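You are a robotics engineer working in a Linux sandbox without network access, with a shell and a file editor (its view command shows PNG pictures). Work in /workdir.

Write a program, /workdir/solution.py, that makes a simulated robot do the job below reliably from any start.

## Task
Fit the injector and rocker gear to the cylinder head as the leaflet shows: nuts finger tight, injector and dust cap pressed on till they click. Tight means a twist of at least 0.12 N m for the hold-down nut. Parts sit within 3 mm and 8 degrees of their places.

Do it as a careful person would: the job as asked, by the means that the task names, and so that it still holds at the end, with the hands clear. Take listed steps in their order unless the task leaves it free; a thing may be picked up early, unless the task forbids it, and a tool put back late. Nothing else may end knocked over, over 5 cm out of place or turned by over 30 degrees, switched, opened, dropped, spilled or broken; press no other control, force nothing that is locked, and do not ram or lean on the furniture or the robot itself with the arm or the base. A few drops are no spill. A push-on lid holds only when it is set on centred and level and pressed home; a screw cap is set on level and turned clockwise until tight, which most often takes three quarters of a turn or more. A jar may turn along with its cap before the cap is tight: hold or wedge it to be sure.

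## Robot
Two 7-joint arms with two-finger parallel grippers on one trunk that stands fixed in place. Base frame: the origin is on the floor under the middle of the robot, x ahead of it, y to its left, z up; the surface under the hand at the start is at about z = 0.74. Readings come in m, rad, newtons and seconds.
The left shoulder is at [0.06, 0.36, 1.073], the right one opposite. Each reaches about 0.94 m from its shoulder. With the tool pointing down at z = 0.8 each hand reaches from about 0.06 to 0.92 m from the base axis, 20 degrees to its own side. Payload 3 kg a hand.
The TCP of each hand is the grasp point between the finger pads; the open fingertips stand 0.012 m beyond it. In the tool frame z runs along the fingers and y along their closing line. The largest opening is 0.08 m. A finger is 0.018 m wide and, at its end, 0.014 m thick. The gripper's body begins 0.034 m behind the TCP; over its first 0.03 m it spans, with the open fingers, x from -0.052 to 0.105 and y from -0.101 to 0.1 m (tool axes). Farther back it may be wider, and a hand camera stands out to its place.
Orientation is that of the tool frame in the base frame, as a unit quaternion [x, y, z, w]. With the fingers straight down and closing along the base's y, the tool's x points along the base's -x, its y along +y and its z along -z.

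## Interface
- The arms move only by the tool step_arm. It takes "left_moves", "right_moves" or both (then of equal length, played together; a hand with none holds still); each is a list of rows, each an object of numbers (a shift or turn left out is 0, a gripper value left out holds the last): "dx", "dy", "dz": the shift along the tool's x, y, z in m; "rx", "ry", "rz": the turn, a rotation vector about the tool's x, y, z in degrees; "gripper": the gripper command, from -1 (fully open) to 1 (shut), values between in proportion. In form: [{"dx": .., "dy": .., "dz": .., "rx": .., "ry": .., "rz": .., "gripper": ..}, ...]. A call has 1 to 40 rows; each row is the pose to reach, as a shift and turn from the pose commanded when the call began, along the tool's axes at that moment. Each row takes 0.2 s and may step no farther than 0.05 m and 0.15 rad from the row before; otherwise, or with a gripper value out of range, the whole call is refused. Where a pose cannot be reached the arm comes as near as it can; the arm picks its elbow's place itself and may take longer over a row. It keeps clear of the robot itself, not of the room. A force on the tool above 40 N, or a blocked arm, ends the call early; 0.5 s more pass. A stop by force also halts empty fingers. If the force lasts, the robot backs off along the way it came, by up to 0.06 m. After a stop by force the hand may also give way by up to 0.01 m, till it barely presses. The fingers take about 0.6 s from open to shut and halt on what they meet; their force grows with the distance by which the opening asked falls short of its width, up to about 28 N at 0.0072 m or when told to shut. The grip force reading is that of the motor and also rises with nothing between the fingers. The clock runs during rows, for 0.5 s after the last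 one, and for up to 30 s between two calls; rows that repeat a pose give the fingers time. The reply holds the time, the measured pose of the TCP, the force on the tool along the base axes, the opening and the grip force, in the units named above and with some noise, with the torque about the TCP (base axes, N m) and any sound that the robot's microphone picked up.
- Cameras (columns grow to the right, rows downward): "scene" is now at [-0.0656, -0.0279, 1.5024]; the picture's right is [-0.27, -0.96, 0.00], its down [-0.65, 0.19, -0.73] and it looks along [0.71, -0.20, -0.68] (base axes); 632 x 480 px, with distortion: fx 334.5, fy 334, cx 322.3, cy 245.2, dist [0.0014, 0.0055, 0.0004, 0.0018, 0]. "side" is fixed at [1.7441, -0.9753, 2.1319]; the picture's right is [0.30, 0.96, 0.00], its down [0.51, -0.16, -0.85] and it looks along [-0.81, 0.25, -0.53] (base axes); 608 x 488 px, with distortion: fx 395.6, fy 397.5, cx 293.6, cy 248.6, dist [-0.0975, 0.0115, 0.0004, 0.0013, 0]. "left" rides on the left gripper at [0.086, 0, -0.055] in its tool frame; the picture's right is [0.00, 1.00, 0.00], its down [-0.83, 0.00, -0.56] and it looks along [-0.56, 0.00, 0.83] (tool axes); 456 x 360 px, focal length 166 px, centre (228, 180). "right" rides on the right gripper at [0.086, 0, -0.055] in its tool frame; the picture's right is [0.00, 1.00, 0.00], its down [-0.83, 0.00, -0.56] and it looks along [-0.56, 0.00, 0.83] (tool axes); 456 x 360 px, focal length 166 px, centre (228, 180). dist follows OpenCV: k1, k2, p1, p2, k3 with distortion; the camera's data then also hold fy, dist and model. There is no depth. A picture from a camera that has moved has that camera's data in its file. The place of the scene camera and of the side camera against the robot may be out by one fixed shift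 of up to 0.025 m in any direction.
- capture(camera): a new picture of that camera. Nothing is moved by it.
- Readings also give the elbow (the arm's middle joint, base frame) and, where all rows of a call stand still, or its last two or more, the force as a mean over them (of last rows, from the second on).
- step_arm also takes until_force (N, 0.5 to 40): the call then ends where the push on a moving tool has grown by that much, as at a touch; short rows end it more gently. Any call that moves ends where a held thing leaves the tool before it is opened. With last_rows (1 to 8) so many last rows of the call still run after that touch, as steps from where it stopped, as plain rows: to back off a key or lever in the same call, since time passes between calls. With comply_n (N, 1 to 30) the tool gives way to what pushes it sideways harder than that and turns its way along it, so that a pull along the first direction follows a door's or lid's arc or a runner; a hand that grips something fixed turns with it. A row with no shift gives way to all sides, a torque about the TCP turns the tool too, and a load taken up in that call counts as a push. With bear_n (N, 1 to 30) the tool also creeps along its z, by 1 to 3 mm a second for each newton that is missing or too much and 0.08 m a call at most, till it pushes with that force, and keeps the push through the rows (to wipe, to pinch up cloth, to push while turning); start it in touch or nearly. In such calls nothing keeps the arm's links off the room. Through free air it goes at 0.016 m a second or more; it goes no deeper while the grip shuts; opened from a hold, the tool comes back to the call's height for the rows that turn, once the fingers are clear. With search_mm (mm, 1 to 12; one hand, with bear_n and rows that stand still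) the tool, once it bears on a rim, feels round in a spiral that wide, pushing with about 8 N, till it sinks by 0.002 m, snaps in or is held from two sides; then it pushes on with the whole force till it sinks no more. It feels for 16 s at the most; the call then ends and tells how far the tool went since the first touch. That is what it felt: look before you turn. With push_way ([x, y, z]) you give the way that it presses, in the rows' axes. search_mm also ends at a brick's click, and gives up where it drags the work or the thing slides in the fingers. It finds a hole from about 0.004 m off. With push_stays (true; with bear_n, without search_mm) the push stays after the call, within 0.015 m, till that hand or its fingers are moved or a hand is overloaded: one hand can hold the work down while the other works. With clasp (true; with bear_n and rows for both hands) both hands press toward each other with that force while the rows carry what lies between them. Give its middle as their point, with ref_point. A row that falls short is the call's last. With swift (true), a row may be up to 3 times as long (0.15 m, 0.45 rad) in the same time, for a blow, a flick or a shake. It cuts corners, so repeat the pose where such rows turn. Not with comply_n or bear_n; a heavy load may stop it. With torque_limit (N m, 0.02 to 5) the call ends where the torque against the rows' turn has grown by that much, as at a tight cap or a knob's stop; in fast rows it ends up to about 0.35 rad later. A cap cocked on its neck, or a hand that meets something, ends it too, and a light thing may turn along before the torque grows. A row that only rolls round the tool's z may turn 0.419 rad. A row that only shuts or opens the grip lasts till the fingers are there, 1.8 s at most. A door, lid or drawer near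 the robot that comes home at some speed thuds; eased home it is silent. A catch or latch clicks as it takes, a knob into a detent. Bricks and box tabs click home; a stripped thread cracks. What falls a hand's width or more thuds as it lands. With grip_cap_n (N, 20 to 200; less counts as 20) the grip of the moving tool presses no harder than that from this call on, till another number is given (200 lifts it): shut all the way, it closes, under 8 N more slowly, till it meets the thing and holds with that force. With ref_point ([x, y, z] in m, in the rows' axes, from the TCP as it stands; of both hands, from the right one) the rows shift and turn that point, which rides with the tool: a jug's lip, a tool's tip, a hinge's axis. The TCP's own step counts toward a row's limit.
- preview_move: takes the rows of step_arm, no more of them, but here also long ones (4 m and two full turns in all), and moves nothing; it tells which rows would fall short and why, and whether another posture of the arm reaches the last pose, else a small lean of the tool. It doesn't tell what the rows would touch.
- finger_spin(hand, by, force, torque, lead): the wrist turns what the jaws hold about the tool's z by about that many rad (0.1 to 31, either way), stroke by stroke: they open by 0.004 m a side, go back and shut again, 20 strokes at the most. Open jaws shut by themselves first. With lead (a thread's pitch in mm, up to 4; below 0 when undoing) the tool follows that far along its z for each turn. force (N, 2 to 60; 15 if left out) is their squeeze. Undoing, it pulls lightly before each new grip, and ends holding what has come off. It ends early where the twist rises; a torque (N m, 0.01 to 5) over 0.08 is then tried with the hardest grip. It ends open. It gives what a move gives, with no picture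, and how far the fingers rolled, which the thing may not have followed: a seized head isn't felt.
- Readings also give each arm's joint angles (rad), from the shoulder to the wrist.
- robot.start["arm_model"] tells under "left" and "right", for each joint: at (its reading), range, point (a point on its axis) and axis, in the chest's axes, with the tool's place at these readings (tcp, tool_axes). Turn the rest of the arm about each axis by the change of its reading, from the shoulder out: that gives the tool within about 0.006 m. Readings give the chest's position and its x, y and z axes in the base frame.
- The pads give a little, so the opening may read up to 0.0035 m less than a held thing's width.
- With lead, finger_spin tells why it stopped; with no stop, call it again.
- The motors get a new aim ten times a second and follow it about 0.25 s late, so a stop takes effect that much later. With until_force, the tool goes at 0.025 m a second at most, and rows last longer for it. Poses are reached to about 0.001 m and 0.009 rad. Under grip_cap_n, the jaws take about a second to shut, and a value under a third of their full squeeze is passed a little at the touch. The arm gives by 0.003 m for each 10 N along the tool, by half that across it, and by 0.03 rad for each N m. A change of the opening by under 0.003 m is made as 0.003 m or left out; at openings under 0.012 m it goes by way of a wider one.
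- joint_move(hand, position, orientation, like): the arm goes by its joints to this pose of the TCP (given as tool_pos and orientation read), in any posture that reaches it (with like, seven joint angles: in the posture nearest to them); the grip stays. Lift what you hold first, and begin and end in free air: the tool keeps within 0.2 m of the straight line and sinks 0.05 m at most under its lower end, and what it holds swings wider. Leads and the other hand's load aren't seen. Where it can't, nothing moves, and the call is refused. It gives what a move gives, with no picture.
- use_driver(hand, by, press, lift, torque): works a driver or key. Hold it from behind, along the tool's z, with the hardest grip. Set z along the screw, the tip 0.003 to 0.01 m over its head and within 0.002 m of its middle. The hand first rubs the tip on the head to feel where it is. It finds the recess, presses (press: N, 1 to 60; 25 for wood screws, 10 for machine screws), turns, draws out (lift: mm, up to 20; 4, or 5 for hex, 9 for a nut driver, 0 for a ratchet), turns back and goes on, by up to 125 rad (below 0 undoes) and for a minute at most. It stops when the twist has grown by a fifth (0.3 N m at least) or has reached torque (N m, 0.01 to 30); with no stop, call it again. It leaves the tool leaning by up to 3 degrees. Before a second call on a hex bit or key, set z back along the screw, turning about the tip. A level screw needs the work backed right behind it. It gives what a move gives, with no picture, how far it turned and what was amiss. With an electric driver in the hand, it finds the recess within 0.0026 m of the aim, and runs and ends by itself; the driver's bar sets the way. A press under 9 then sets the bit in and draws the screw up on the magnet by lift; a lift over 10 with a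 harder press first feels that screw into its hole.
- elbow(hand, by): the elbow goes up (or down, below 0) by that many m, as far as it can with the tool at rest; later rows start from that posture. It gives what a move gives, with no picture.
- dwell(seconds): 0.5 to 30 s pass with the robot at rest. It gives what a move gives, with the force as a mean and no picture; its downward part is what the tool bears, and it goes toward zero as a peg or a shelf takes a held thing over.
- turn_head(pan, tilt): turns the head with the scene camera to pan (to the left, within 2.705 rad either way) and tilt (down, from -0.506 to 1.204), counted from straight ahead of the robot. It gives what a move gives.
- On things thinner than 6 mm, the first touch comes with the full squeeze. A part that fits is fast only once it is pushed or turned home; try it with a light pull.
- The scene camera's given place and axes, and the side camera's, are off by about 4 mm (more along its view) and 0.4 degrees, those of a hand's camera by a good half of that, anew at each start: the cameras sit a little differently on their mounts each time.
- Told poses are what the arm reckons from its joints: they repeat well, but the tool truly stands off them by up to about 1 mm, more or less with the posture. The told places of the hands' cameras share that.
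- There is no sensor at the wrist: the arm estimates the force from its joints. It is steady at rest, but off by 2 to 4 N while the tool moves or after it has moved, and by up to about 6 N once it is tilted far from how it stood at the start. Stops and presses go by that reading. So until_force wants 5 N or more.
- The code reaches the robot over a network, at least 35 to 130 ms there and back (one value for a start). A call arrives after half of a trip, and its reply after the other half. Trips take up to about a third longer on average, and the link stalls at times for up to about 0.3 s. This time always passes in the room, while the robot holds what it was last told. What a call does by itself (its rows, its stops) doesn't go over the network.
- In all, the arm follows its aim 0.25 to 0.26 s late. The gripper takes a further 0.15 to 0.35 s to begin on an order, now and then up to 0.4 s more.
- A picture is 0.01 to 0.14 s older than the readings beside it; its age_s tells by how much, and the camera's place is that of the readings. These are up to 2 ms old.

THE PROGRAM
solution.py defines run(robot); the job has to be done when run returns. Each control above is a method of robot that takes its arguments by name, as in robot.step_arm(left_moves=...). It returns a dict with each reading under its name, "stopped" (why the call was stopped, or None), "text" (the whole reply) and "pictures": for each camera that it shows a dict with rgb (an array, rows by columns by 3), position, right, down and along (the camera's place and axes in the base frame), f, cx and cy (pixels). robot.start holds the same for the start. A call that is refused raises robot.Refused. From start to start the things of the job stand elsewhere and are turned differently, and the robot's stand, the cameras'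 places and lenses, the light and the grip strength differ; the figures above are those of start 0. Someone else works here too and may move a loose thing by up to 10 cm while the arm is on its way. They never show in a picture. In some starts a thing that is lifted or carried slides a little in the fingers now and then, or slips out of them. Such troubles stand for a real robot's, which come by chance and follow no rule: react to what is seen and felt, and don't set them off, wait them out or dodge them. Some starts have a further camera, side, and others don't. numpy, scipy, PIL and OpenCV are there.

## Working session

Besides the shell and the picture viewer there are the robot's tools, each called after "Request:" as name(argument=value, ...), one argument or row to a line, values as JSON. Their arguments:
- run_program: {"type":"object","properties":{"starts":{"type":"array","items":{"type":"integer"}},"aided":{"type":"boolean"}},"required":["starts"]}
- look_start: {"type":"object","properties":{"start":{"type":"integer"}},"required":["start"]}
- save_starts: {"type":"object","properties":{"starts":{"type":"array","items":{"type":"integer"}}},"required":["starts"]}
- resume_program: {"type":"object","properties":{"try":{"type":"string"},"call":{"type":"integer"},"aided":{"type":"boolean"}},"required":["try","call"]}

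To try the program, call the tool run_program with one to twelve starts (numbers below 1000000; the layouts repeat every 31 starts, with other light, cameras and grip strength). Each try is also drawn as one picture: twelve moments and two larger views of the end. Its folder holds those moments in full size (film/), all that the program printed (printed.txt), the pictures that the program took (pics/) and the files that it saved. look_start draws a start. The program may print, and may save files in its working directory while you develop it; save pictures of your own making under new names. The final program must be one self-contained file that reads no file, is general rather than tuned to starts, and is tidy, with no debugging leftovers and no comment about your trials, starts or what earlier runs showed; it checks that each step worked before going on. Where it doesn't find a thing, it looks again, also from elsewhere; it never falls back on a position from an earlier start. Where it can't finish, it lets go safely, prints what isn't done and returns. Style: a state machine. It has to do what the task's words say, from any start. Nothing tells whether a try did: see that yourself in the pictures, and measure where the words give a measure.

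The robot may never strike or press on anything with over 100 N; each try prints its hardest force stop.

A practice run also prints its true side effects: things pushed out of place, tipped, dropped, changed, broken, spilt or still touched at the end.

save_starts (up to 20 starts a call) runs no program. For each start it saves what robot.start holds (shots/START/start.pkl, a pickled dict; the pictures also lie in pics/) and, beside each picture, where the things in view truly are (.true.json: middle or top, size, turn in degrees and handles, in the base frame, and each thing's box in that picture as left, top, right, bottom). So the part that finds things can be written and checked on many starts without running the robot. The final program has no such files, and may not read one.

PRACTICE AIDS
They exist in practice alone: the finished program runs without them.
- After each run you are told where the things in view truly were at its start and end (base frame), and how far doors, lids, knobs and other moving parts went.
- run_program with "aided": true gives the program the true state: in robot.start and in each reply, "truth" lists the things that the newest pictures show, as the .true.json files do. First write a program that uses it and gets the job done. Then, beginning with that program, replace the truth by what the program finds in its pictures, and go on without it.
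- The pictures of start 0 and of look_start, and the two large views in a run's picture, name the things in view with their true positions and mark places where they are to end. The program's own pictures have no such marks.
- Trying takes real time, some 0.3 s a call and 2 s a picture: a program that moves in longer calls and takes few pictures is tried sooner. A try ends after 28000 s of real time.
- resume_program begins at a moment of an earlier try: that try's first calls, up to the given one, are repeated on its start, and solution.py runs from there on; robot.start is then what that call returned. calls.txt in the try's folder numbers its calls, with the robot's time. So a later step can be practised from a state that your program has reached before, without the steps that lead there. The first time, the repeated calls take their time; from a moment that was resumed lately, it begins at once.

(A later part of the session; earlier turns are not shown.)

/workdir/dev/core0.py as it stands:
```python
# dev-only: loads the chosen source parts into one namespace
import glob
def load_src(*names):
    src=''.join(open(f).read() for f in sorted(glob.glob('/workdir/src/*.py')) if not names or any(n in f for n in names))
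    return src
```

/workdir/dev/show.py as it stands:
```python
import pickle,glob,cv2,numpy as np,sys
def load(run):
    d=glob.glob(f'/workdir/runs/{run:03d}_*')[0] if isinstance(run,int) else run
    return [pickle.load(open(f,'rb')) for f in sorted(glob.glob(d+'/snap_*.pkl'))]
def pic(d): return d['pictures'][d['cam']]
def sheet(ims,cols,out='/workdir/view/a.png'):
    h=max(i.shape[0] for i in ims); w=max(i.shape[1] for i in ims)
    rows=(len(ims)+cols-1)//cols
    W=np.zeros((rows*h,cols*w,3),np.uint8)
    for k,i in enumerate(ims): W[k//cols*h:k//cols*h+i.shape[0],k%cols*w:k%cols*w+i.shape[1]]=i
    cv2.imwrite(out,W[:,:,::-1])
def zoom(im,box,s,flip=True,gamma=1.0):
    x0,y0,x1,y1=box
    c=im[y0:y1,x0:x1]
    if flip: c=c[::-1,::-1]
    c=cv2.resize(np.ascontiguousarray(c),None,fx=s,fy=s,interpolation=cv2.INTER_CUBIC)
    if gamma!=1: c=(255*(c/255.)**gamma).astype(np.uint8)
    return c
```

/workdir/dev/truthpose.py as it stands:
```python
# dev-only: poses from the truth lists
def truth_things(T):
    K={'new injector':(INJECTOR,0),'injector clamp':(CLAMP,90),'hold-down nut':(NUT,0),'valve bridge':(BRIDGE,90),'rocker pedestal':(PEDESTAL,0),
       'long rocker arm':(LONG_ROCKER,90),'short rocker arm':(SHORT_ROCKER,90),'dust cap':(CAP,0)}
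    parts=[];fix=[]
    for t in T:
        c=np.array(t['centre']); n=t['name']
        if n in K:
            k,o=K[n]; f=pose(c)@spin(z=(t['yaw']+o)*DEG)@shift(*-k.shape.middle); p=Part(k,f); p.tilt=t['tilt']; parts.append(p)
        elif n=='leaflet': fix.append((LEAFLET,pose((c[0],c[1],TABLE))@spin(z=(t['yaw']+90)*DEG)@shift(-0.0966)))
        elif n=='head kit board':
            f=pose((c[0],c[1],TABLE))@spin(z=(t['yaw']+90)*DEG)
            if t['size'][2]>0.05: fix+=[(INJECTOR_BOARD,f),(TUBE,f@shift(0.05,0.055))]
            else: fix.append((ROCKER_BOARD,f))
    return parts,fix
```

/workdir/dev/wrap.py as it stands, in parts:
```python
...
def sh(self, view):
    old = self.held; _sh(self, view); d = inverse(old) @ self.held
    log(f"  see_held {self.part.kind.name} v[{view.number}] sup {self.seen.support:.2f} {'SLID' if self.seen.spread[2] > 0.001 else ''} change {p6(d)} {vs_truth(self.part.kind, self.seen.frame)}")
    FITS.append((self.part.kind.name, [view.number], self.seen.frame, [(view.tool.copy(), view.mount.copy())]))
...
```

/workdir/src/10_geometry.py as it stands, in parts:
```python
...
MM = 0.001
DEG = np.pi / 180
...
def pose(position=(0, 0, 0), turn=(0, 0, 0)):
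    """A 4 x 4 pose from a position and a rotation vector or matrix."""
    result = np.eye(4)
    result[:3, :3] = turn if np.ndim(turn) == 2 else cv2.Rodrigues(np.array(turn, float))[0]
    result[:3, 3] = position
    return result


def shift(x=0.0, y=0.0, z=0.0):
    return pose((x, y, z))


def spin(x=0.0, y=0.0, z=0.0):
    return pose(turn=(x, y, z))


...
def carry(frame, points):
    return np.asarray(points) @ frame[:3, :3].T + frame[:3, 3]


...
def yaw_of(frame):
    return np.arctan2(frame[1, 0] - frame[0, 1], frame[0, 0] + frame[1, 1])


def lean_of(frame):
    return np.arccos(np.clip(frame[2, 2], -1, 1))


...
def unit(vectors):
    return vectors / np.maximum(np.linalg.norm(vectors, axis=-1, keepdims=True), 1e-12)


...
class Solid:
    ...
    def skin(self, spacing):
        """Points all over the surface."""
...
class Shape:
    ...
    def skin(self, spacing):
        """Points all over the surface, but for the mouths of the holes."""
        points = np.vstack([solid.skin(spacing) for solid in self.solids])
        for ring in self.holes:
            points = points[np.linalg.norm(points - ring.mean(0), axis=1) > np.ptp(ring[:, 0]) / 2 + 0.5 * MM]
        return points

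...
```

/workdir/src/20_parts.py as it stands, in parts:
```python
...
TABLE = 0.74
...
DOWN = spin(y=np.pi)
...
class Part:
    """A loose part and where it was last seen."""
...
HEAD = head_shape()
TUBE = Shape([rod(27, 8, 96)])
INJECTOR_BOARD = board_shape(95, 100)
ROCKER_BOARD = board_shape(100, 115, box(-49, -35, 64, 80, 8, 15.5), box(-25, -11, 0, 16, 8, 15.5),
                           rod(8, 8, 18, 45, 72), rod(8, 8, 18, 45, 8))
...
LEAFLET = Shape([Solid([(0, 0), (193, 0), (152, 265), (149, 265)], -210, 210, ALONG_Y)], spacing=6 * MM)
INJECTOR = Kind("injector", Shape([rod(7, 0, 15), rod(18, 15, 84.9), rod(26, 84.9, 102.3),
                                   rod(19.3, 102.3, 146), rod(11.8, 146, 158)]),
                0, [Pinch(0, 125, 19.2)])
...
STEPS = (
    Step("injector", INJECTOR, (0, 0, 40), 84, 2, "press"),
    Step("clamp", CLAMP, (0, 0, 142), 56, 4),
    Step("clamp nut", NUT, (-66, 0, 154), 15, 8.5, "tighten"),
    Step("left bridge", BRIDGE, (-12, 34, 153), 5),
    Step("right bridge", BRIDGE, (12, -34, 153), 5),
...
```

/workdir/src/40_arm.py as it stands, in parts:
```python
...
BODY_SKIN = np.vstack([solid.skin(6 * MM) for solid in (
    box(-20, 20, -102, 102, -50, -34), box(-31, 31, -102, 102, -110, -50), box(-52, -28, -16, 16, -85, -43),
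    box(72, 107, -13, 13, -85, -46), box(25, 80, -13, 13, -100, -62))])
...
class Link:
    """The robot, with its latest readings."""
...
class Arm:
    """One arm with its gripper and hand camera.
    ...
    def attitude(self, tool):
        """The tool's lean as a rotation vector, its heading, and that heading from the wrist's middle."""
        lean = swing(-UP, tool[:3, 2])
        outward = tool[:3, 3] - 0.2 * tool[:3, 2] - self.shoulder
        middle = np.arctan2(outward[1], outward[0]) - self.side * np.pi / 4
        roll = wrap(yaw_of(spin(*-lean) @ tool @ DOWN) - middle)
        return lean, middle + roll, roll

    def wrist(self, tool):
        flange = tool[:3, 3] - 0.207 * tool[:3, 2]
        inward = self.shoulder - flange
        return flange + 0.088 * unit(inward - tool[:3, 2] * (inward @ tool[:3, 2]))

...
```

```bash
cd /workdir; cat src/60_job.py; cat dev/wrap.py; cat dev/lg.sh
```

```text
# ---------------------------------------------------------------- the job

SURVEY_SPOTS = {"left": ((0.47, 0.36), (0.76, 0.36), (0.76, 0.12), (0.47, 0.12)),
                "right": ((0.47, -0.62), (0.76, -0.62), (0.76, -0.38), (0.47, -0.38), (0.47, -0.13), (0.76, -0.13))}
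MOST_SETBACKS = 12


class Job:
    """A state machine: each state is a method that returns the next one, or raises a Setback.

    While a part is in a hand, held is its pose in the tool's frame; local is the head's pose as last seen."""

    def __init__(self, robot):
        self.link = Link(robot)
        self.arms = [Arm(self.link, name) for name in ("left", "right")]
        self.bench = Bench()
        self.views, self.shunned, self.surveys, self.setbacks = [], [], 0, 0
        self.plan = self.held = self.local = self.resume = None

    def run(self):
        state = self.survey
        while state:
            try:
                state = state()
            except Setback as setback:
                print(f"Setback: {setback}.")
                self.setbacks, self.resume = self.setbacks + 1, setback.resume
                state = self.recover if self.setbacks <= MOST_SETBACKS else self.give_up

    @property
    def step(self):
        return self.bench.steps[0]

    @property
    def arm(self):
        return self.plan.arm

    @property
    def part(self):
        return self.plan.part

    # Getting about

    def travel(self, arm, goal, opening=None):
        """Takes one arm to the goal, once the other is out of its way."""
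        for other in self.arms:
            if other is not arm and not other.is_at(other.rest, 0.03):
                other.move(*route(other, other.rest, self.bench.airspace(), other.opening, NO_LOAD))
        if self.held is None:
            relief, load = self.bench.airspace(), NO_LOAD
        else:
            relief, load = self.bench.airspace(self.part), carry(self.held, self.part.kind.skin)
        arm.move(*route(arm, goal, relief, max(opening or 0, arm.opening), load), opening=opening)

    def look_from(self, arm, tool, opening=WIDEST):
        """A view from that pose, or from the nearest one that is free and in reach."""
        relief, outward = self.bench.airspace(), unit((tool[:3, 3] - arm.shoulder) * (1, 1, 0))
        for distance in sorted(np.arange(-0.4, 0.2, 0.01), key=abs):
            free = shift(*distance * outward) @ tool
            free = raised(free, max(relief.shortfall(arm, free, opening, NO_LOAD), 0))
            if arm.strain(free) < 5:
                self.travel(arm, free, opening)
                return arm.look()
        raise Setback(f"the {arm.name} arm has no place to look from")

    # Finding things

    def survey(self):
        """Looks over the whole table, each time from other sides."""
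        heading = (0, 40, -40)[self.surveys % 3] * DEG
        self.surveys += 1
        self.views = [self.look_from(arm, shift(x, y, TABLE + 0.31) @ spin(z=heading) @ DOWN)
                      for arm in self.arms for x, y in SURVEY_SPOTS[arm.name]]
        if any(arm.head is None for arm in self.arms):
            self.bench.find_head(self.views)
            self.bench.find_fixtures(self.views)
            return self.calibrate
        return self.find_parts

    def calibrate(self):
        """Learns from views of the head how each camera sits on its hand."""
        centre = carry(self.bench.head, (0.01, 0, 0))
        for arm in self.arms[::-1]:
            bearing = np.arctan2(*(centre - arm.shoulder)[1::-1])
            for turn, lean, height in ((85, 0, 0.27), (0, 0, 0.26), (0, -25, 0.3), (-85, 0, 0.27), (-140, 0, 0.33)):
                tool = pose(centre + height * UP) @ spin(z=bearing + arm.side * turn * DEG) @ spin(y=lean * DEG) @ DOWN
                self.views.append(self.look_from(arm, tool @ shift(x=0.04 * bool(lean))))
            head, support = calibrated_head(self.bench.head, [view for view in self.views if view.mount is arm.mount])
            if support < 0.25:
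                raise Setback(f"the {arm.name} camera does not see the head clearly")
            arm.head, arm.clarity = head, support
        self.bench.head = self.arms[1].head
        self.bench.find_fixtures(self.views)
        return self.find_parts

    def find_parts(self):
        """Follows up the leads in the survey, until each part that is needed has been seen close up."""
        bench = self.bench
        if INJECTOR in bench.missing():
            bench.parts.append(Part(INJECTOR, raised(bench.fixtures[TUBE], 12 * MM)))
        for kinds in LOOKALIKES:
            for point in bench.leads(self.views, kinds) if bench.missing() & set(kinds) else ():
                if bench.missing() & set(kinds) and not bench.is_taken(point):
                    self.examine(point, kinds)
        if not bench.missing():
            self.surveys = 0
        elif self.surveys < 3:
            return self.survey
        elif self.step.kind not in [part.kind for part in bench.parts]:
            raise Setback(f"no {self.step.kind.name} was found")
        return self.choose

    def is_convincing(self, arm, fit):
        """Whether enough of a part's edges show. Fewer will do the longer the search has gone on."""
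        return fit.support > arm.clarity * max(0.78 - 0.06 * self.surveys, 0.5)

    def examine(self, point, kinds):
        """Looks closely at a point, once more if in doubt, and notes the part that lies there."""
        bench, radius = self.bench, max(kind.size.max() for kind in kinds) / 2
        for _ in range(2):
            relief, bodies = bench.airspace(), nearby(bench.bodies(), point, 0.25)
            options = [(*vantages(arm, point, radius, relief, bodies), arm) for arm in self.arms]
            _, tools, arm = min(options, key=lambda option: option[0] + 2 * option[2].is_at(option[2].rest, 0.03))
            views = [self.look_from(arm, tool) for tool in tools]
            kind, fit = Scene(views, point, bodies).recognise(kinds) if views else (None, None)
            if kind not in bench.missing() or fit.support < 0.4 * arm.clarity:
                return
            part = Part(kind, fit.frame)
            if self.is_convincing(arm, fit):
                return bench.parts.append(part)
            if np.linalg.norm(part.middle - point) < 5 * MM:
                return
            point = part.middle

    def find_again(self):
        """Forgets where the planned part lay, and looks for it about that place."""
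        self.bench.parts.remove(self.part)
        self.examine(self.part.middle, lookalikes(self.part.kind))
        return self.choose if self.part.kind not in self.bench.missing() else self.survey

    # Picking a part up

    def choose(self):
        """Chooses the part, the arm and the grip for the next step."""
        if not self.bench.steps:
            return self.finish
        parts = [part for part in self.bench.parts if part.kind is self.step.kind]
        if not parts:
            return self.survey
        self.plan = None
        for part in parts:
            planner = Planner(self.arms, part, self.step, Relief(self.bench.bodies(part)), self.shunned)
            self.plan = planner.best(self.plan.cost if self.plan else Planner.DEAREST) or self.plan
        if not self.plan:
            self.bench.parts = [part for part in self.bench.parts if part not in parts]
            self.setbacks += 5
            raise Setback(f"no {self.step.kind.name} can be gripped where it lies")
        return self.inspect

    def inspect(self):
        """Checks from just above it that the part lies as it did."""
        arm, part, plan = self.arm, self.part, self.plan
        views = [self.look_from(arm, plan.hover @ shift(-0.05, 0, -0.05), plan.opening)]
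        self.travel(arm, plan.hover, plan.opening)
        views.append(arm.look())
        fit = Scene(views, part.middle, self.bench.bodies(part)).follow(part)
        if not self.is_convincing(arm, fit) or gap(fit.frame, part.frame) > 6 * MM:
            raise Setback(f"the {part.kind.name} does not lie as it did", self.find_again)
        planned, part.frame = plan.pick, fit.frame
        if not is_near(planned, plan.pick, 1.5 * MM, 3 * DEG) \
                and Relief(self.bench.bodies(part)).crowding(arm, raised(plan.pick, 1 * MM), plan.opening) == np.inf:
            raise Setback(f"the fingers have too little room at the {part.kind.name}", self.choose)
        return self.pick

    def pick(self):
        arm, part, plan = self.arm, self.part, self.plan
        self.shunned.append(plan.pick)
        arm.settle(plan.hover)
        if not arm.feel(plan.pick, 12):
            raise Setback(f"the fingers met something on their way to the {part.kind.name}", self.find_again)
        self.held = inverse(arm.tool) @ plan.pick @ inverse(plan.grip.tool)
        arm.grip(0)
        self.check_grip()
        arm.move(pose(part.frame[:3, 2] * 0.1) @ arm.aim if part.kind is INJECTOR else raised(arm.aim, 0.03), step=0.015)
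        self.see_held(arm.look())
        return self.align if plan.to_seat else self.set_down

    def is_holding(self):
        return (self.held is not None and -3.5 * MM < self.arm.opening - self.plan.grip.width < 3 * MM
                and self.arm.reading("grasp_force") > 8)

    def check_grip(self):
        if not self.is_holding():
            raise Setback(f"the {self.part.kind.name} is not in the fingers")

    def see_held(self, view):
        """Measures how the part sits in the fingers, and whether it has slid in them."""
        self.check_grip()
        kind, frame = self.part.kind, view.tool @ self.held
        pivot = view.tool @ shift(z=FINGERTIP - self.plan.grip.depth)
        spread = (1 * MM, 1 * MM, 0.3 * MM, 0.005, 0.02 if kind.is_small else 0.05, 0.02)
        fit = Fit(kind.shape, frame, [view], spread, (4, 3, 2, 1.5), pivot=pivot)
        for slide, turn in itertools.product((0, 3 * MM), (0, 0.1, -0.1)):
            start = raised(pivot @ spin(y=turn) @ inverse(pivot) @ frame, -slide)
            slid = Fit(kind.shape, start, [view], (1.5 * MM, 0.5 * MM, 2 * MM, 0.02, 0.1, 0.02), (6, 4, 3, 2, 1.5),
                       pivot=pivot)
            if slid.support > fit.support * 1.12:
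                fit = slid
        self.held = inverse(view.tool) @ fit.frame
        self.seen = fit

    def set_down(self):
        """Puts the part on a roomy spot of the table, from where it can be gripped better."""
        arm, part = self.arm, self.part
        self.travel(arm, raised(self.plan.target, 15 * MM) @ inverse(self.held))
        self.see_held(arm.look())
        arm.feel(raised(self.plan.target, 0.5 * MM) @ inverse(self.held))
        self.let_go(8 * MM)
        return self.find_again

    def let_go(self, spare):
        """Opens the fingers and draws them up and off the part."""
        arm, part = self.arm, self.part
        part.frame, self.held = arm.tool @ self.held, None
        arm.grip(self.plan.grip.width + spare)
        top = carry(part.frame, part.kind.shape.corners)[:, 2].max()
        arm.move(withdrawn(arm.aim, top - arm.aim[2, 3] + 0.035), step=0.015)

    # Fitting a part

    def tool_at(self, height):
        """The tool's pose that holds the part at that height above its seat."""
        return raised(self.local @ self.plan.target, height) @ inverse(self.held)

    def height(self):
        return (self.arm.tool @ self.held)[2, 3] - (self.local @ self.plan.target)[2, 3]

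    def see_head(self, view, part_frame):
        """Measures where the head stands, as the arm sees it from here."""
        head, step = self.arm.head, self.step
        others = self.bench.bodies(self.part, self.local)[1:] + [(step.kind.shape, part_frame)]
        self.local = Fit(HEAD, head, [view], (1.5 * MM, 1.5 * MM, 0.7 * MM, 0.001, 0.001, 0.003), (3, 2, 1.5, 1.5),
                         others, pivot=pose(carry(head, step.seat[:3, 3] + step.entry * UP))).frame

    def align(self):
        """Brings the part just over its seat, and corrects by what the camera sees of both."""
        arm, step = self.arm, self.step
        self.local = arm.head
        self.travel(arm, self.tool_at(step.entry + 12 * MM))
        for _ in range(4):
            view = arm.look()
            self.see_held(view)
            self.see_head(view, view.tool @ self.held)
            goal = self.tool_at(step.entry + 4 * MM)
            aligned = arm.is_at(goal, 1.2 * MM)
            arm.settle(goal)
            if aligned:
                break
        return self.insert

    def insert(self):
        """Lowers the part onto its counterpart, feeling for the hole where it catches."""
        arm, step = self.arm, self.step
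        self.link.snaps = 0
        lowest = step.rest - 2 * MM * (bool(step.finish) or not step.rest)
        for attempt in range(3):
            if attempt:
                arm.bear(10, 3, search_mm=3)
            arm.feel(raised(arm.aim, min(lowest - self.height(), 0)))
            self.check_grip()
            if self.height() < step.rest + np.clip(step.entry / 8, 2.5 * MM, 6 * MM):
                return {"press": self.press, "tighten": self.tighten, None: self.release}[step.finish]
        raise Setback(f"the {step.name} does not go on")

    def press(self):
        for _ in range(2):
            self.arm.bear(30, 15)
            if self.link.snaps:
                return self.release
        raise Setback(f"the {self.step.name} did not click")

    def tighten(self):
        """Runs the nut down a few turns at a time, with the tool over its axis, until the twist is there."""
        arm, upright = self.arm, Grip(NUT.pinches[0], 0, 0, 3.2 * MM)
        height, start = min(self.height(), self.step.rest), self.local @ self.plan.target @ upright.tool
        if not arm.is_at(raised(start, self.height()), 1.5 * MM):
            arm.grip(upright.width + 10 * MM)
            arm.settle(raised(start, height))
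        for _ in range(7):
            rolled, tight = arm.twirl(12)
            height = max(height - rolled / (2 * np.pi) * THREAD_PITCH, 0)
            if tight:
                break
            arm.settle(raised(start, height))
        self.held = inverse(arm.tool) @ self.local @ self.plan.target
        return self.release

    def release(self):
        self.let_go(10 * MM if self.step.kind is NUT else 6 * MM)
        return self.check

    def check(self):
        """Looks whether the part sits in its place."""
        step, view = self.step, self.arm.look()
        self.see_head(view, self.local @ self.plan.target)
        seat = self.local @ self.plan.target
        others, spread = self.bench.bodies(self.part, self.local), (0.5 * MM, 0.5 * MM, 3 * MM, 0.02, 0.02, 0.3)
        fit = max((Fit(step.kind.shape, raised(seat, height), [view], spread, (4, 3, 2, 1.5), others, pivot=seat)
                   for height in (0, 4 * MM, 8 * MM)), key=lambda fit: fit.support)
        self.seen = fit
        if fit.support < 0.5 * self.arm.clarity:
            raise Setback(f"the {step.name} is not in its place", self.find_again)
        self.bench.parts.remove(self.part)
        self.bench.seated.append((self.bench.steps.pop(0), self.plan.target))
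        self.shunned, self.setbacks = [], 0
        return self.choose

    # Ending, well or otherwise

    def recover(self):
        """Gets clear, and goes on from what is then in the hand."""
        if self.is_holding():
            return self.align if self.plan.to_seat else self.set_down
        if self.held is not None:
            self.let_go(max(self.arm.opening - self.plan.grip.width, 0) + 8 * MM)
            return self.find_again
        return self.resume or (self.choose if all(arm.head is not None for arm in self.arms) else self.survey)

    def finish(self):
        for arm in self.arms:
            self.travel(arm, arm.rest)

    def give_up(self):
        print("Not done:", ", ".join(step.name for step in self.bench.steps))


def run(robot):
    Job(robot).run()


# ======================= dev wrapper (not part of the final program)
import pickle, time, sys, os, traceback
np.set_printoptions(precision=1, suppress=True, linewidth=200)
LOG = open('log.txt', 'w'); ALL = open('all.txt', 'w'); NCALL = [0]; NPIC = [0]; JOB = [None]; TRUTH = []; STATE = ['']; FITS = []
def log(*a):
    print(*a, file=LOG, flush=True); print(*a, file=ALL, flush=True)
def p6(f): return f"{np.round(f[:3,3]*1000,1)}{np.round(turn_of(f)/DEG,1)}"
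_call = Link.call
def call(self, control, **kw):
    try: r = _call(self, control, **kw)
    except Setback as e:
        log('  REFUSED', control, e); raise
    NCALL[0] += 1
    if control == 'capture':
        d = dict(self.readings); d['cam'] = kw['camera']; d['tag'] = STATE[0]; d.pop('arm_model', None)
        d['pictures'] = {kw['camera']: r['pictures'][kw['camera']]}
        d['step'] = JOB[0].step.name if JOB[0].bench.steps else ''
        pickle.dump(d, open(f'snap_{NPIC[0]:03d}.pkl', 'wb')); NPIC[0] += 1
        TRUTH[:] = r.get('truth', [])
        return r
    lines = [l for l in r['text'].split('\n') if not l.startswith(('time', 'left', 'right', 'chest', 'head pan', 'truth', 'stops so far'))]
    if control == 'dwell':
        if lines: log('  dwell', lines)
        return r
    h = kw.get('hand') or ('left' if 'left_moves' in kw else 'right')
    opt = {k: v for k, v in kw.items() if not k.endswith('_moves') and k not in ('hand', 'push_way', 'lead', 'force')}
    rows = kw.get(h + '_moves', []); last = rows[-1] if rows else {}
    txt = ' | '.join(lines).replace("the force on the tool changed by as much as was asked; the commanded pose now lies on the row's line, as far along as the tool got", 'touch')
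    if opt or r['stopped'] or lines or len(rows) == 1 and 'gripper' in rows[0]:
        extra = f'h={JOB[0].height()*1000:.1f}' if JOB[0].held is not None and STATE[0] in ('insert', 'press', 'tighten', 'release') else ''
        log(f"  #{NCALL[0]} t={r['time']:.0f} {control[:6]} {h[0]} n={len(rows)} {opt or ''} pos={np.array(r[h+'_tool_pos'])*1000} F={r[h+'_wrist_force']} w={r[h+'_width']*1000:.1f} g={r[h+'_grasp_force']} {extra} {txt[:400]}")
    else:
        print(f"    #{NCALL[0]} t={r['time']:.1f} {h[0]} n={len(rows)} last={[round(last.get(k,0)*(1000 if k[0]=='d' else 1),1) for k in ('dx','dy','dz','rx','ry','rz','gripper')]} pos={np.array(r[h+'_tool_pos'])*1000} F={r[h+'_wrist_force']} w={r[h+'_width']*1000:.1f} q={r[h+'_joint angles']}", file=ALL, flush=True)
    return r
Link.call = call
_look = Arm.look
def look(self):
    v = _look(self); v.number = NPIC[0] - 1; return v
Arm.look = look
TNAME = {'injector': 'new injector', 'clamp': 'injector clamp', 'nut': 'hold-down nut', 'bridge': 'valve bridge', 'pedestal': 'rocker pedestal', 'long rocker': 'long rocker arm', 'short rocker': 'short rocker arm', 'dust cap': 'dust cap'}
def vs_truth(kind, frame):
    c = carry(frame, kind.shape.middle); T = [t for t in TRUTH if t['name'] == TNAME[kind.name]]
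    if not T: return ''
    t = min(T, key=lambda t: np.linalg.norm(c - t['centre']))
    return f"err {(c - t['centre'])*1000} true tilt {t['tilt']} yaw {t['yaw']}"
def report(tag, kind, fit):
    nums = [getattr(v, 'number', -1) for v in fit.views]
    log(f"  {tag} {kind.name if kind else 'head'} v{nums[:4]} sup {fit.support:.2f} moved {p6(fit.motion)} at {fit.frame[:3,3]*1000} lean {lean_of(fit.frame)/DEG:.0f} {vs_truth(kind, fit.frame) if kind else ''}")
    FITS.append((kind.name if kind else 'head', nums, fit.frame, [(v.tool.copy(), v.mount.copy()) for v in fit.views]))
_fit = Fit.__init__
def fit_init(self, shape, frame, views, *a, **k):
    _fit(self, shape, frame, views, *a, **k)
    caller = sys._getframe(1).f_code.co_name
    if caller in ('see_head',): report(caller, next((s.kind for s in STEPS if s.kind.shape is shape), None), self)
Fit.__init__ = fit_init
_rec, _fol = Scene.recognise, Scene.follow
def rec(self, kinds):
    kind, fit = _rec(self, kinds)
    if kind: report('recognise', kind, fit)
    else: log('  recognise nothing at', self.point * 1000)
    return kind, fit
def fol(self, part):
    fit = _fol(self, part); report(f'follow d={gap(fit.frame, part.frame)*1000:.1f}', part.kind, fit); return fit
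Scene.recognise, Scene.follow = rec, fol
_sh = Job.see_held
def sh(self, view):
    old = self.held; _sh(self, view); d = inverse(old) @ self.held
    log(f"  see_held {self.part.kind.name} v[{view.number}] sup {self.seen.support:.2f} {'SLID' if self.seen.spread[2] > 0.001 else ''} change {p6(d)} {vs_truth(self.part.kind, self.seen.frame)}")
    FITS.append((self.part.kind.name, [view.number], self.seen.frame, [(view.tool.copy(), view.mount.copy())]))
Job.see_held = sh
def traced(name, f):
    def g(self, *a):
        STATE[0] = name; JOB[0] = self; pl = self.plan
        log(f"== {name} [{self.step.name if self.bench.steps else ''}] #{NCALL[0]} t={self.link.readings['time']:.0f} cpu={time.process_time():.0f} pic {NPIC[0]}" + (f" plan {pl.arm.name} cost {pl.cost:.1f} pitch {pl.grip.pitch/DEG:.0f} x {pl.grip.contact[0,3]*1000:.0f} depth {pl.grip.depth*1000} open {pl.opening*1000:.0f} seat {pl.to_seat} lean {lean_of(pl.pick@DOWN)/DEG:.0f}" if name == 'inspect' else '') + (f" held {p6(self.held)}" if name in ('insert',) else ''))
        try:
            r = f(self, *a)
            if name == 'calibrate': log('  clarity', [round(a.clarity, 2) for a in self.arms])
            if name == 'check': report('check', self.part.kind, self.seen)
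            return r
        except Exception as e:
            log('  EXC', repr(e) if isinstance(e, Setback) else traceback.format_exc()); raise
        finally:
            pickle.dump(FITS, open('fits.pkl', 'wb'))
            pickle.dump(dict(head=[a.head for a in self.arms], mount=[a.mount for a in self.arms], off=[a.camera_offsets for a in self.arms],
                fixtures=[(k, self.bench.fixtures[s]) for k, s in dict(LEAFLET=LEAFLET, TUBE=TUBE, A=INJECTOR_BOARD, B=ROCKER_BOARD).items() if s in self.bench.fixtures],
                parts=[(p.kind.name, p.frame) for p in self.bench.parts], seated=[(s.name, f) for s, f in self.bench.seated]), open(f'state_{NCALL[0]:04d}.pkl', 'wb'))
    return g
for n in 'survey calibrate find_parts choose inspect pick set_down align insert press tighten release check recover finish give_up fetch straighten find_again'.split():
    if hasattr(Job, n): setattr(Job, n, traced(n, getattr(Job, n)))
#!/bin/bash
# lg.sh run from-pattern lines
grep -v -e "see_head" -e "dwell" /workdir/runs/$1/log.txt | sed 's/stops so far: [0-9]*, the hardest at [0-9]* N\( | \)\?//; s/; the commanded pose is now the measured one//; s/(the readings are from after the stop)//' | grep -v -E "^  #[0-9]+ t=[0-9]+ step_a [lr] n=([2-9]|[12][0-9])  pos.* w=[0-9.]+ *$" | grep -A${3:-30} -m1 -- "$2" | cut -c1-${4:-200}
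```

```bash
cd /workdir; cat dev/t_plan.py; cat dev/hand_map.py; ls dev; free -m; df -h . | tail -1; ls runs | tail -20
```

```text
exec(open('/workdir/dev/data.py').read())
L=pickle.load(open('/workdir/dev/layouts.pkl','rb')); K={s.kind.name:s.kind for s in STEPS}; SH=dict(LEAFLET=LEAFLET,TUBE=TUBE,A=INJECTOR_BOARD,B=ROCKER_BOARD)
class R: pass
def desc(pl,pick_only=False):
    g=pl.grip; rel=min((inverse(t@g.tool)@pl.stance for t in pl.part.kind.turns),key=lambda f:np.linalg.norm(turn_of(f)))
    return f"{pl.arm.name[0]}{pl.cost:.0f}"+(f"p{g.pitch/DEG:.0f}" if g.pitch else '')+(f"x{g.contact[0,3]*1000:.0f}" if g.contact[0,3] not in (0,-0.035) else '')+(f"d{g.depth*1000:.0f}" if g.depth<0.003 else '')+('~%.0f'%(np.linalg.norm(turn_of(rel))/DEG) if np.linalg.norm(turn_of(rel))>0.01 else '')+('O' if pl.opening>0.079 else '')
for s in map(int,sys.argv[1:]):
    r=R(); r.start=pickle.load(open(f'/workdir/shots/{s}/start.pkl','rb')); link=Link(r); arms=[Arm(link,n) for n in('left','right')]
    head,fx,P=L[s]; fix=[(SH[n],f) for n,f in fx]; parts=[Part(K[n],f) for n,f in P]
    for a in arms:a.head=head
    seated=[];out=[];t=time.time()
    for st in STEPS:
        txt=''
        for hop in range(4):
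            opts=[]
            for p in parts:
                if p.kind is st.kind:
                    rel=Relief([(HEAD,head)]+fix+seated+[(q.kind.shape,q.frame) for q in parts if q is not p])
                    pl=Planner(arms,p,st,rel).best(limit=min([o[0].cost for o in opts]+[45]))
                    if pl: opts.append((pl,p))
            if not opts:
                c=[p for p in parts if p.kind is st.kind][0]; txt+=f'--{st.name}{(c.middle-head[:3,3])[:2]}'; parts.remove(c); break
            pl,p=min(opts,key=lambda o:o[0].cost); txt+=desc(pl)
            if pl.to_seat: parts.remove(p); break
            p.frame=pl.target; txt+='>'
            if lean_of(p.frame)>0.1:
                tl=lean_of(p.frame)/DEG; txt+=f'({tl:.0f})'; sg=-np.sign(pl.grip.pitch); up=p.frame@spin(y=-sg*tl*DEG)
                p.frame=up@spin(y=sg*(0 if tl<50 else 103 if p.kind is NUT else 90)*DEG); p.frame=raised(p.frame,TABLE-carry(p.frame,p.kind.shape.corners)[:,2].min())
        else: txt+='LOOP'; parts.remove(p)
        out.append(txt); seated.append((st.kind.shape,head@st.seat))
    print(s,' '.join(out),f'({time.time()-t:.0f}s)',flush=True)
# usage: hand_map.py run snap : draws relief + hand skin from a snapshot
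exec(open('/workdir/dev/data.py').read())
K={s.kind.name:s.kind for s in STEPS}; SH=dict(LEAFLET=LEAFLET,TUBE=TUBE,A=INJECTOR_BOARD,B=ROCKER_BOARD); ST={s.name:s for s in STEPS}
def state(run,call):
    f=[f for f in sorted(glob.glob(f'/workdir/runs/{run}/state_*.pkl')) if int(f[-8:-4])<=call][-1]; S=pickle.load(open(f,'rb'))
    b=Bench(); b.head=S['head'][1]; b.fixtures={SH[k]:f for k,f in S['fixtures']}; b.parts=[Part(K[k],f) for k,f in S['parts']]; b.seated=[(ST[n],f) for n,f in S['seated']]; b.steps=list(STEPS[len(b.seated):])
    class R: pass
    r=R(); r.start=pickle.load(open(f'/workdir/shots/{int(run.split("start")[1])%31}/start.pkl','rb')); link=Link(r); arms=[Arm(link,n) for n in('left','right')]
    for a,h,m,o in zip(arms,S['head'],S['mount'],S['off']): a.head=h; a.mount[:]=m; a.camera_offsets=o
    return b,arms
def view_of(run,k,arms):
    d=pickle.load(open(f'/workdir/runs/{run}/snap_{k:03d}.pkl','rb')); a=arms[d['cam']=='right']
    v=View(pic(d),d[d['cam']+'_width'],a.mount); v.tool[:3,3]-=np.median(a.camera_offsets,axis=0); v.number=k; v.d=d; return v
def topmap(b,pts,c,half=200,size=400):
    rel=Relief(b.bodies()); H=rel.grown[0]; c=rel.cells(np.array([c]))[0]
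    im=H[c[0]-half:c[0]+half,c[1]-half:c[1]+half][::-1,::-1]; im=cv2.applyColorMap(np.clip(np.sqrt((im-TABLE+1e-6)/0.27)*255,0,255).astype(np.uint8),cv2.COLORMAP_TURBO)[:,:,::-1].copy()
    for q in rel.cells(pts): im[np.clip(half-1-(q[0]-c[0]),0,2*half-1),np.clip(half-1-(q[1]-c[1]),0,2*half-1)]=255
    return cv2.resize(im,(size,size),interpolation=cv2.INTER_AREA)
def fk(model,q,chest=np.array([0,0,1.0729])):
    T=np.eye(4); P=[];A=[]
    for a0,p,ax,qi in zip(model['at'],model['point'],model['axis'],q):
        p=np.array(p);ax=np.array(ax); P.append(carry(T,p)+chest); A.append(T[:3,:3]@ax)
        T=T@pose(p,ax*(qi-a0))@pose(-p)
    return np.array(P),np.array(A),shift(*chest)@T@pose(model['tcp'],np.array(model['tool_axes']).T)
aid1.py
closeups.py
collect.py
core0.py
data.py
hand_map.py
head0.pkl
layouts.pkl
lg.sh
lib.py
loc_big0.pkl
loc_big16.pkl
loc_nut.pkl
loc_small0.pkl
loc_small1.pkl
m_all.py
m_head.py
m_head2.py
m_parts.py
measure.py
mk_layouts.py
ortho.py
probe.py
recal.py
show.py
show_fit.py
small.pkl
small.py
t_atlas.py
t_det.py
t_det2.py
t_fg.py
t_fit.py
t_fix.py
t_leaf.py
t_loc.py
t_loc3.py
t_map.py
t_nut0.py
t_nut1.py
t_nut2.py
t_nut3.py
t_plan.py
t_swivel.py
t_why.py
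t_yel.py
tri.py
truth_all.py
truthpose.py
wrap.py
               total        used        free      shared  buff/cache   available
Mem:            3984         336        3549          13         331        3648
Swap:              0           0           0
/dev/vda        252G  4.5G   77G   6% /
014_start0
014_start3
014_start5
014_start7
015_start5
016_start5
017_start7
018_start31
018_start34
018_start35
018_start38
018_start39
018_start40
018_start42
018_start43
018_start44
018_start46
018_start47
018_start49
019_start8
```

```bash
cd /workdir; cat dev/data.py; (python3 dev/t_plan.py $(seq 0 15) > /tmp/p0.txt 2>&1 &) ; timeout 560 python3 dev/t_plan.py $(seq 16 30) > /tmp/p1.txt 2>&1; sleep 5; cat /tmp/p0.txt /tmp/p1.txt
```

```text
import sys,time,glob,os; sys.path.insert(0,'/workdir/dev')
from core0 import load_src
exec(load_src()); exec(open('/workdir/dev/truthpose.py').read())
from show import *
np.set_printoptions(precision=2,suppress=True,linewidth=190)
def p6(f): return f"{np.round(f[:3,3]*1000,1)}{np.round(turn_of(f)/DEG,1)}"
class Data:
    def __init__(s,d):
        s.dir=d; s.start=int(d.split('start')[-1]); s.snaps=load(d); t=pickle.load(open(d+'/truth.pkl','rb'))
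        s.T=t['T']; s.head=dict(zip(('left','right'),t['head'])); s.mount=dict(zip(('left','right'),t['mount'])); s.off=dict(zip(('left','right'),t['off']))
        s.parts,s.fix=truth_things(s.T)
    def views(s,tag,hand=None):
        out=[]
        for k,d in enumerate(s.snaps):
            if d['tag'] in ([tag] if isinstance(tag,str) else tag) and hand in (None,d['cam']):
                v=View(pic(d),d[d['cam']+'_width'],s.mount[d['cam']]); v.tool[:3,3]-=s.off[d['cam']]; v.number=k; v.hand=d['cam']; v.truth=d.get('truth'); out.append(v)
        return out
def datasets(*starts):
    L=sorted((os.path.dirname(f) for f in glob.glob('/workdir/runs/*/truth.pkl')),key=lambda d:int(d.split('start')[-1]))
    for d in L:
        if not starts or int(d.split('start')[-1]) in starts: yield Data(d)
def overlay(view,items,size=300,pad=12,box=None,gamma=0.75,others=()):
    E=[Edges(view,sh,f,2,others) for sh,f in items]; E=[e for e in E if e.count]
    if box is None:
        at=np.vstack([e.at for e in E]) if E else np.array([[0,0],[456,360.]])
        lo=np.maximum(at.min(0)-pad,0).astype(int); hi=np.minimum(at.max(0)+pad,[456,360]).astype(int)
    else: lo,hi=np.array(box[:2]),np.array(box[2:])
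    s=size/max(hi-lo)
    im=cv2.resize(view.rgb[lo[1]:hi[1],lo[0]:hi[0]],None,fx=s,fy=s,interpolation=cv2.INTER_CUBIC)
    im=(255*(np.clip(im,0,255)/255)**gamma).astype(np.uint8)
    for e in E:
      for p,o in zip(e.at,e.outline):
        q=(p-lo+0.5)*s-0.5; cv2.circle(im,(int(q[0]*16),int(q[1]*16)),9,(255,0,0) if o else (0,255,0),-1,cv2.LINE_AA,4)
    return np.ascontiguousarray(im[::-1,::-1])
def label(im,t): cv2.putText(im,str(t),(2,12),0,0.42,(0,0,0),3); cv2.putText(im,str(t),(2,12),0,0.42,(255,255,255),1); return im
0 r1 r1 r1 r1p-4x-20 r15p-24d1O>r1p4x20 r1 r10p-4~45O>r0 r0 r4~14 l5>r0 r1 (35s)
1 l1 r1 l1 r1p-12x-10 r2p-12x-10 r1p-4 r5 r1 r4 --right rocker nut[0.18 0.11] l1 (46s)
2 l1 r1 l1 r2p-4x-10 --right bridge[ 0.22 -0.11] r1p-4 r1p-4 r2x-25 l7p-4 l9p12>r0 l1 (52s)
3 l0 l2 l0 r2p-4x-20 r2p4x20 r1 r9p12~28>r1p-4 r1 l0 l1 l0 (12s)
4 l5>r0 l3p-12d1 r4d1~10 r2p-4x-20 r1p4x20 r1 r3~28 r0 l7p-12>r0 l8p4d1>r0 r1 (20s)
5 l0 l1 l0 r2p-4x-20 l4p4x20~14 r2p-4 r1 r1p-4 l7p-12>l0 l8p-12~14>r0 l8p12d-1>r0 (14s)
6 l1 l2 l1 r1p-4x-20 r9p-24x-10d1~28 r1 r1p4d1 r0 l2 --right rocker nut[0.15 0.03] --dust cap[0.2  0.03] (50s)
7 l1 l10p-12~28>r1 l1 r2p4x20 r8p-24x-10d1~14 r14x-10~46O>r1 r1 r2~14 r1 l6>r0 l1 (25s)
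8 l0 l2 l0 r2p4x20 r2p4x20 l1 l5p-4x-50~14 r1 l0 l0 l0 (7s)
9 l1 l3p4d1 r0 r4O r6p-12x-20~28 r1 r1 r0 l2 l7p4>r0 l1 (14s)
10 l0 l1 l0 r2p-4x-20 r4x-10 r1 --long rocker[ 0.12 -0.12] r2p4 l0 l8p12~14>r0 l0 (15s)
16 l0 l1 l0 r2p-4x-20 r2x20d1 r1 r2d1 r7p12x-25~10 l0 r1 l0 (11s)
17 r0 r2d1 r0 r1p-4x-20 r2p4x20 r5p4x10~10 r0 r5~28 r4d1~10 r26p-103~28>(108)r21p-103>(108)r21p-103>(108)r21p-103>(108)LOOP r1 (27s)
18 r10p-24>r0 r3 l1 r2p-4x-20 r3p4x20 r4p-4x-10 r14p12x-75>r2p-12 r2p4 r10p-4~14 l14p24d-1>r2 r0 (29s)
19 l1 l2 l1 r1p-4x-20 r1p4x20 r1 r7p-12x-50~28 r1 r5d1 r17p45d-1O>(20)r0 r0 (30s)
20 l5>r0 l3p12d1 r1 r1p-4x-20 r1p4x20 r6p-12x10~10 r0 r1 r1 l8p-4~14>r0 r0 (11s)
21 r4~10 l3p-12d1 l3~14 r2p-4x-20 r2p4x20 r1 r1p4 r6p-12~28 l9p-12d1~10>r0 l10p-24d1~14>r0 l20p-90d-1>(90)r12p66>(20)r0 (30s)
22 l0 l2p-4d1 l1 r2p-4x-20 r3p-4x-10 r1 r1 r1 l7p-12>r0 --right rocker nut[0.17 0.01] l1 (24s)
23 l2 l2 r0 r1p-4x-20 r3p-12x-10 r1 r3~14 r0 l5>r0 l7p12>r0 r16p78d-1>(32)r0 (13s)
24 r1 l5~28 l1 r1p-4x-20 r2x20d1 r1 r0 r0 r2 r2~14 r0 (8s)
25 l1 l2 r0 r1p-4x-20 r3p4x20~14 r1 r2p-4d1 r3p12 r1~14 l10p-12O>r0 l1 (11s)
26 l0 l3~14 r3~28 r2p-4x-20 r13p-24x-20d-1>r1p4x20 r1 r0 r0 l7d1~28 l8p12~14>r0 --dust cap[0.14 0.09] (33s)
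27 l0 l1 l3~14 r2p-4x-20 r7p-12x-20 r6>l1p-4 l2 r2p-4 l9p-24d1>l1 r12p-24d1>l2 l1 (27s)
28 l1 l1 l1 r1p-4x-20 r2p4x20 r1p-4 r2p4 r13p-12x25~14O>r1 r3 l6p4>r0 l1 (19s)
29 l1 l2 l1 r1p-4x-20 r2p4x20 r11p-12~20>r1 r2p4~14 r4p-12 r1 l11p-24d1~10>r0 l1 (19s)
30 l1 l2 l1 r1p-4x-20 r2p4x20 r1 r1 r1p-4d1 r1 r1 l1 (6s)
```

View /workdir/start0/pics/000_scene.png

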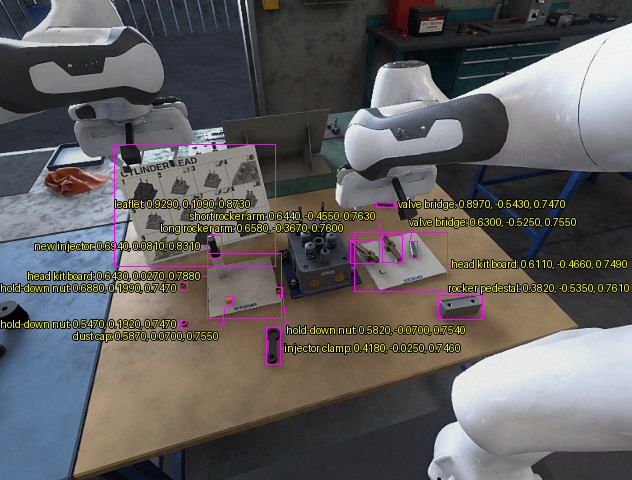

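```bash
cd /workdir; cat /tmp/p0.txt | tail -5; cat > dev/t_strand.py <<'EOF'
exec(open('/workdir/dev/data.py').read())
L=pickle.load(open('/workdir/dev/layouts.pkl','rb')); K={s.kind.name:s.kind for s in STEPS}; SH=dict(LEAFLET=LEAFLET,TUBE=TUBE,A=INJECTOR_BOARD,B=ROCKER_BOARD)
class R: pass
from scipy.spatial import cKDTree
for s in (1,2,6,14,22,26):
    r=R(); r.start=pickle.load(open(f'/workdir/shots/{s}/start.pkl','rb')); link=Link(r); arms=[Arm(link,n) for n in('left','right')]
    head,fx,P=L[s]; fix=[(SH[n],f) for n,f in fx]; parts=[Part(K[n],f) for n,f in P]
    for p in parts:
        d=p.middle-head[:3,3]
        if d[0]<0.125 or abs(d[1])>0.15: continue
        print(s,p.kind.name,p.middle,d[:2],'lean',round(lean_of(p.frame)/DEG),'head yaw',round(yaw_of(head)/DEG))
        for withinj in (0,1):
          pts=np.vstack([carry(f,sh.skin(3*MM)) for sh,f in [(HEAD,head)]+[(sh,f) for sh,f in fix if sh in(TUBE,LEAFLET)]]+([carry(dict(fix)[TUBE],INJECTOR.skin)+(0,0,0.012)] if withinj else []))
          pts=pts[pts[:,2]>TABLE+0.02]; pts=pts[np.linalg.norm(pts-p.middle,axis=1)<0.5]; tree=cKDTree(pts)
          for arm in arms:
            best=[]
            for hd in np.arange(0,360,10)*DEG:
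              for pit in np.arange(-60,61,5)*DEG:
                for rl in np.array([0,-10,10,-20,20])*DEG:
                  for aside in (0,-0.028,0.028):
                    tool=pose(p.middle+(0,0,0.002))@spin(z=hd)@DOWN@spin(y=pit)@spin(x=rl)@shift(0,aside,-0.009)
                    if aside*tool[2,1]<0: continue
                    st=np.linalg.norm(arm.wrist(tool)-arm.shoulder)
                    if st>0.713 or st<0.68 or abs(arm.attitude(tool)[2])>2.6: continue
                    b=carry(tool,BODY_SKIN[::3])
                    if b[:,2].min()<TABLE+0.003: continue
                    ax=carry(tool,np.c_[np.zeros((12,2)),-np.linspace(0.11,0.25,12)])
                    w=arm.wrist(tool); fl=tool[:3,3]-0.207*tool[:3,2]
                    ax2=np.vstack([fl+np.linspace(0,1,5)[:,None]*(w-fl), w+np.linspace(0,0.3,12)[:,None]*unit(arm.shoulder-w)])
                    c1=tree.query(ax)[0].min()-0.045; c2=tree.query(ax2)[0].min()-0.055
                    if min(c1,c2)<-0.02: continue
                    c0=tree.query(b)[0].min()
                    best.append((min(c0,c1,c2),c0,c1,c2,hd/DEG,pit/DEG,rl/DEG,aside,st))
            if best: b=max(best); print('    inj',withinj,arm.name,np.array(b[:4])*1000,np.array(b[4:]))
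          break
EOF
time python3 dev/t_strand.py
```

```text
9 l1 l3p4d1 r0 r4O r6p-12x-20~28 r1 r1 r0 l2 l7p4>r0 l1 (14s)
10 l0 l1 l0 r2p-4x-20 r4x-10 r1 --long rocker[ 0.12 -0.12] r2p4 l0 l8p12~14>r0 l0 (15s)
11 l0 l4~28 l0 r2p-4x-20 r2p4x20 r1p-4 r7d1~10 r1 l0 l1~14 l0 (11s)
12 r1 r2p-4d1 r1 r1p-4x-20 r10x-10O>r2x20d1 r1 r3p12 r1 r5~28 l8p12d1>r0 r0 (20s)
13 r1 r2 r0 r2p-4x-20 r1p4x20 r1 r10p-4~58O>r0 r2 r5d1~10 r9p-24d1>r0 r4d1~10 (22s)
1 nut [0.87 0.05 0.75] [0.18 0.11] lean 0 head yaw 0
    inj 0 left [ 1.41  1.41 26.45 60.6 ] [190.    25.   -20.     0.     0.71]
2 bridge [ 0.91 -0.17  0.75] [ 0.22 -0.11] lean 0 head yaw 0
    inj 0 right [40.66 40.66 42.57 46.66] [160.    20.    20.     0.     0.71]
6 dust cap [ 0.84 -0.08  0.75] [0.2  0.03] lean 0 head yaw 0
    inj 0 right [ 0.75  0.75 30.15  2.27] [290.   35.  -20.    0.    0.7]
6 nut [ 0.79 -0.08  0.75] [0.15 0.03] lean 0 head yaw 0
    inj 0 left [ 0.58  0.58  4.25 56.27] [70.   35.   20.    0.    0.71]
    inj 0 right [ 0.9   0.9  24.56 16.02] [300.    40.   -20.     0.03   0.71]
14 long rocker [ 0.84 -0.43  0.75] [ 0.2  -0.12] lean 5 head yaw 0
    inj 0 right [73.41 74.36 89.88 73.41] [120.   -15.    20.    -0.03   0.7 ]
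14 nut [ 0.85 -0.25  0.75] [0.21 0.06] lean 0 head yaw 0
    inj 0 right [ 3.88  3.88 33.97 11.57] [60.  15.  20.   0.   0.7]
22 bridge [ 0.82 -0.16  0.75] [ 0.18 -0.1 ] lean 0 head yaw 0
    inj 0 right [ 54.39  54.39  80.12 102.97] [120.   -30.    20.    -0.03   0.7 ]
22 nut [ 0.81 -0.05  0.75] [0.17 0.01] lean 0 head yaw 0
    inj 0 left [ 0.63  0.63  2.91 15.48] [270.   -30.   -20.     0.03   0.71]
    inj 0 right [ 1.01  1.01 16.94 33.79] [270.   45.    0.    0.    0.7]
26 dust cap [0.78 0.03 0.75] [0.14 0.09] lean 0 head yaw 0
    inj 0 left [10.23 10.23 32.8  75.77] [ 0.    5.   20.    0.    0.71]
    inj 0 right [ 0.84  0.84 13.46 11.9 ] [130.    45.     0.     0.03   0.71]
real	1m13.843s
user	1m13.971s
sys	0m0.092s
```

```bash
cd /workdir; grep "^==" runs/018_start34/log.txt | awk '{print $2,$3,$4,$5,$6,$7,$8}' | cut -c1-70 | grep -E "survey|calib|find_parts|choose|inspect|finish" | head -60
```

```text
survey [injector] #0 t=0 cpu=0 pic 0
calibrate [injector] #32 t=40 cpu=6 pic 10
find_parts [injector] #64 t=100 cpu=23 pic 20
choose [injector] #137 t=247 cpu=57 pic 42
inspect [injector] #137 t=247 cpu=57 pic 42
choose [clamp] #164 t=284 cpu=58 pic 48
inspect [clamp] #164 t=284 cpu=60 pic 48
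choose [clamp nut] #192 t=316 cpu=61 pic
inspect [clamp nut] #192 t=316 cpu=62 pic
choose [left bridge] #239 t=571 cpu=114 pic
inspect [left bridge] #239 t=571 cpu=115 pic
choose [left bridge] #254 t=598 cpu=117 pic
inspect [left bridge] #254 t=598 cpu=118 pic
choose [right bridge] #283 t=636 cpu=119 pic
inspect [right bridge] #283 t=636 cpu=119 pic
choose [pedestal] #311 t=738 cpu=163 pic 76
inspect [pedestal] #311 t=738 cpu=163 pic 76
choose [long rocker] #339 t=776 cpu=164 pic
inspect [long rocker] #339 t=776 cpu=171 pic
choose [long rocker] #358 t=814 cpu=178 pic
inspect [long rocker] #358 t=814 cpu=185 pic
choose [long rocker] #382 t=871 cpu=191 pic
inspect [long rocker] #382 t=871 cpu=191 pic
choose [short rocker] #411 t=920 cpu=192 pic
inspect [short rocker] #411 t=920 cpu=193 pic
choose [left rocker nut] #442 t=968 cpu=194
inspect [left rocker nut] #442 t=968 cpu=194
choose [right rocker nut] #487 t=1206 cpu=195
inspect [right rocker nut] #487 t=1206 cpu=196
choose [dust cap] #531 t=1505 cpu=197 pic
inspect [dust cap] #531 t=1505 cpu=197 pic
choose [] #563 t=1546 cpu=198 pic 123
finish [] #563 t=1546 cpu=198 pic 123
```

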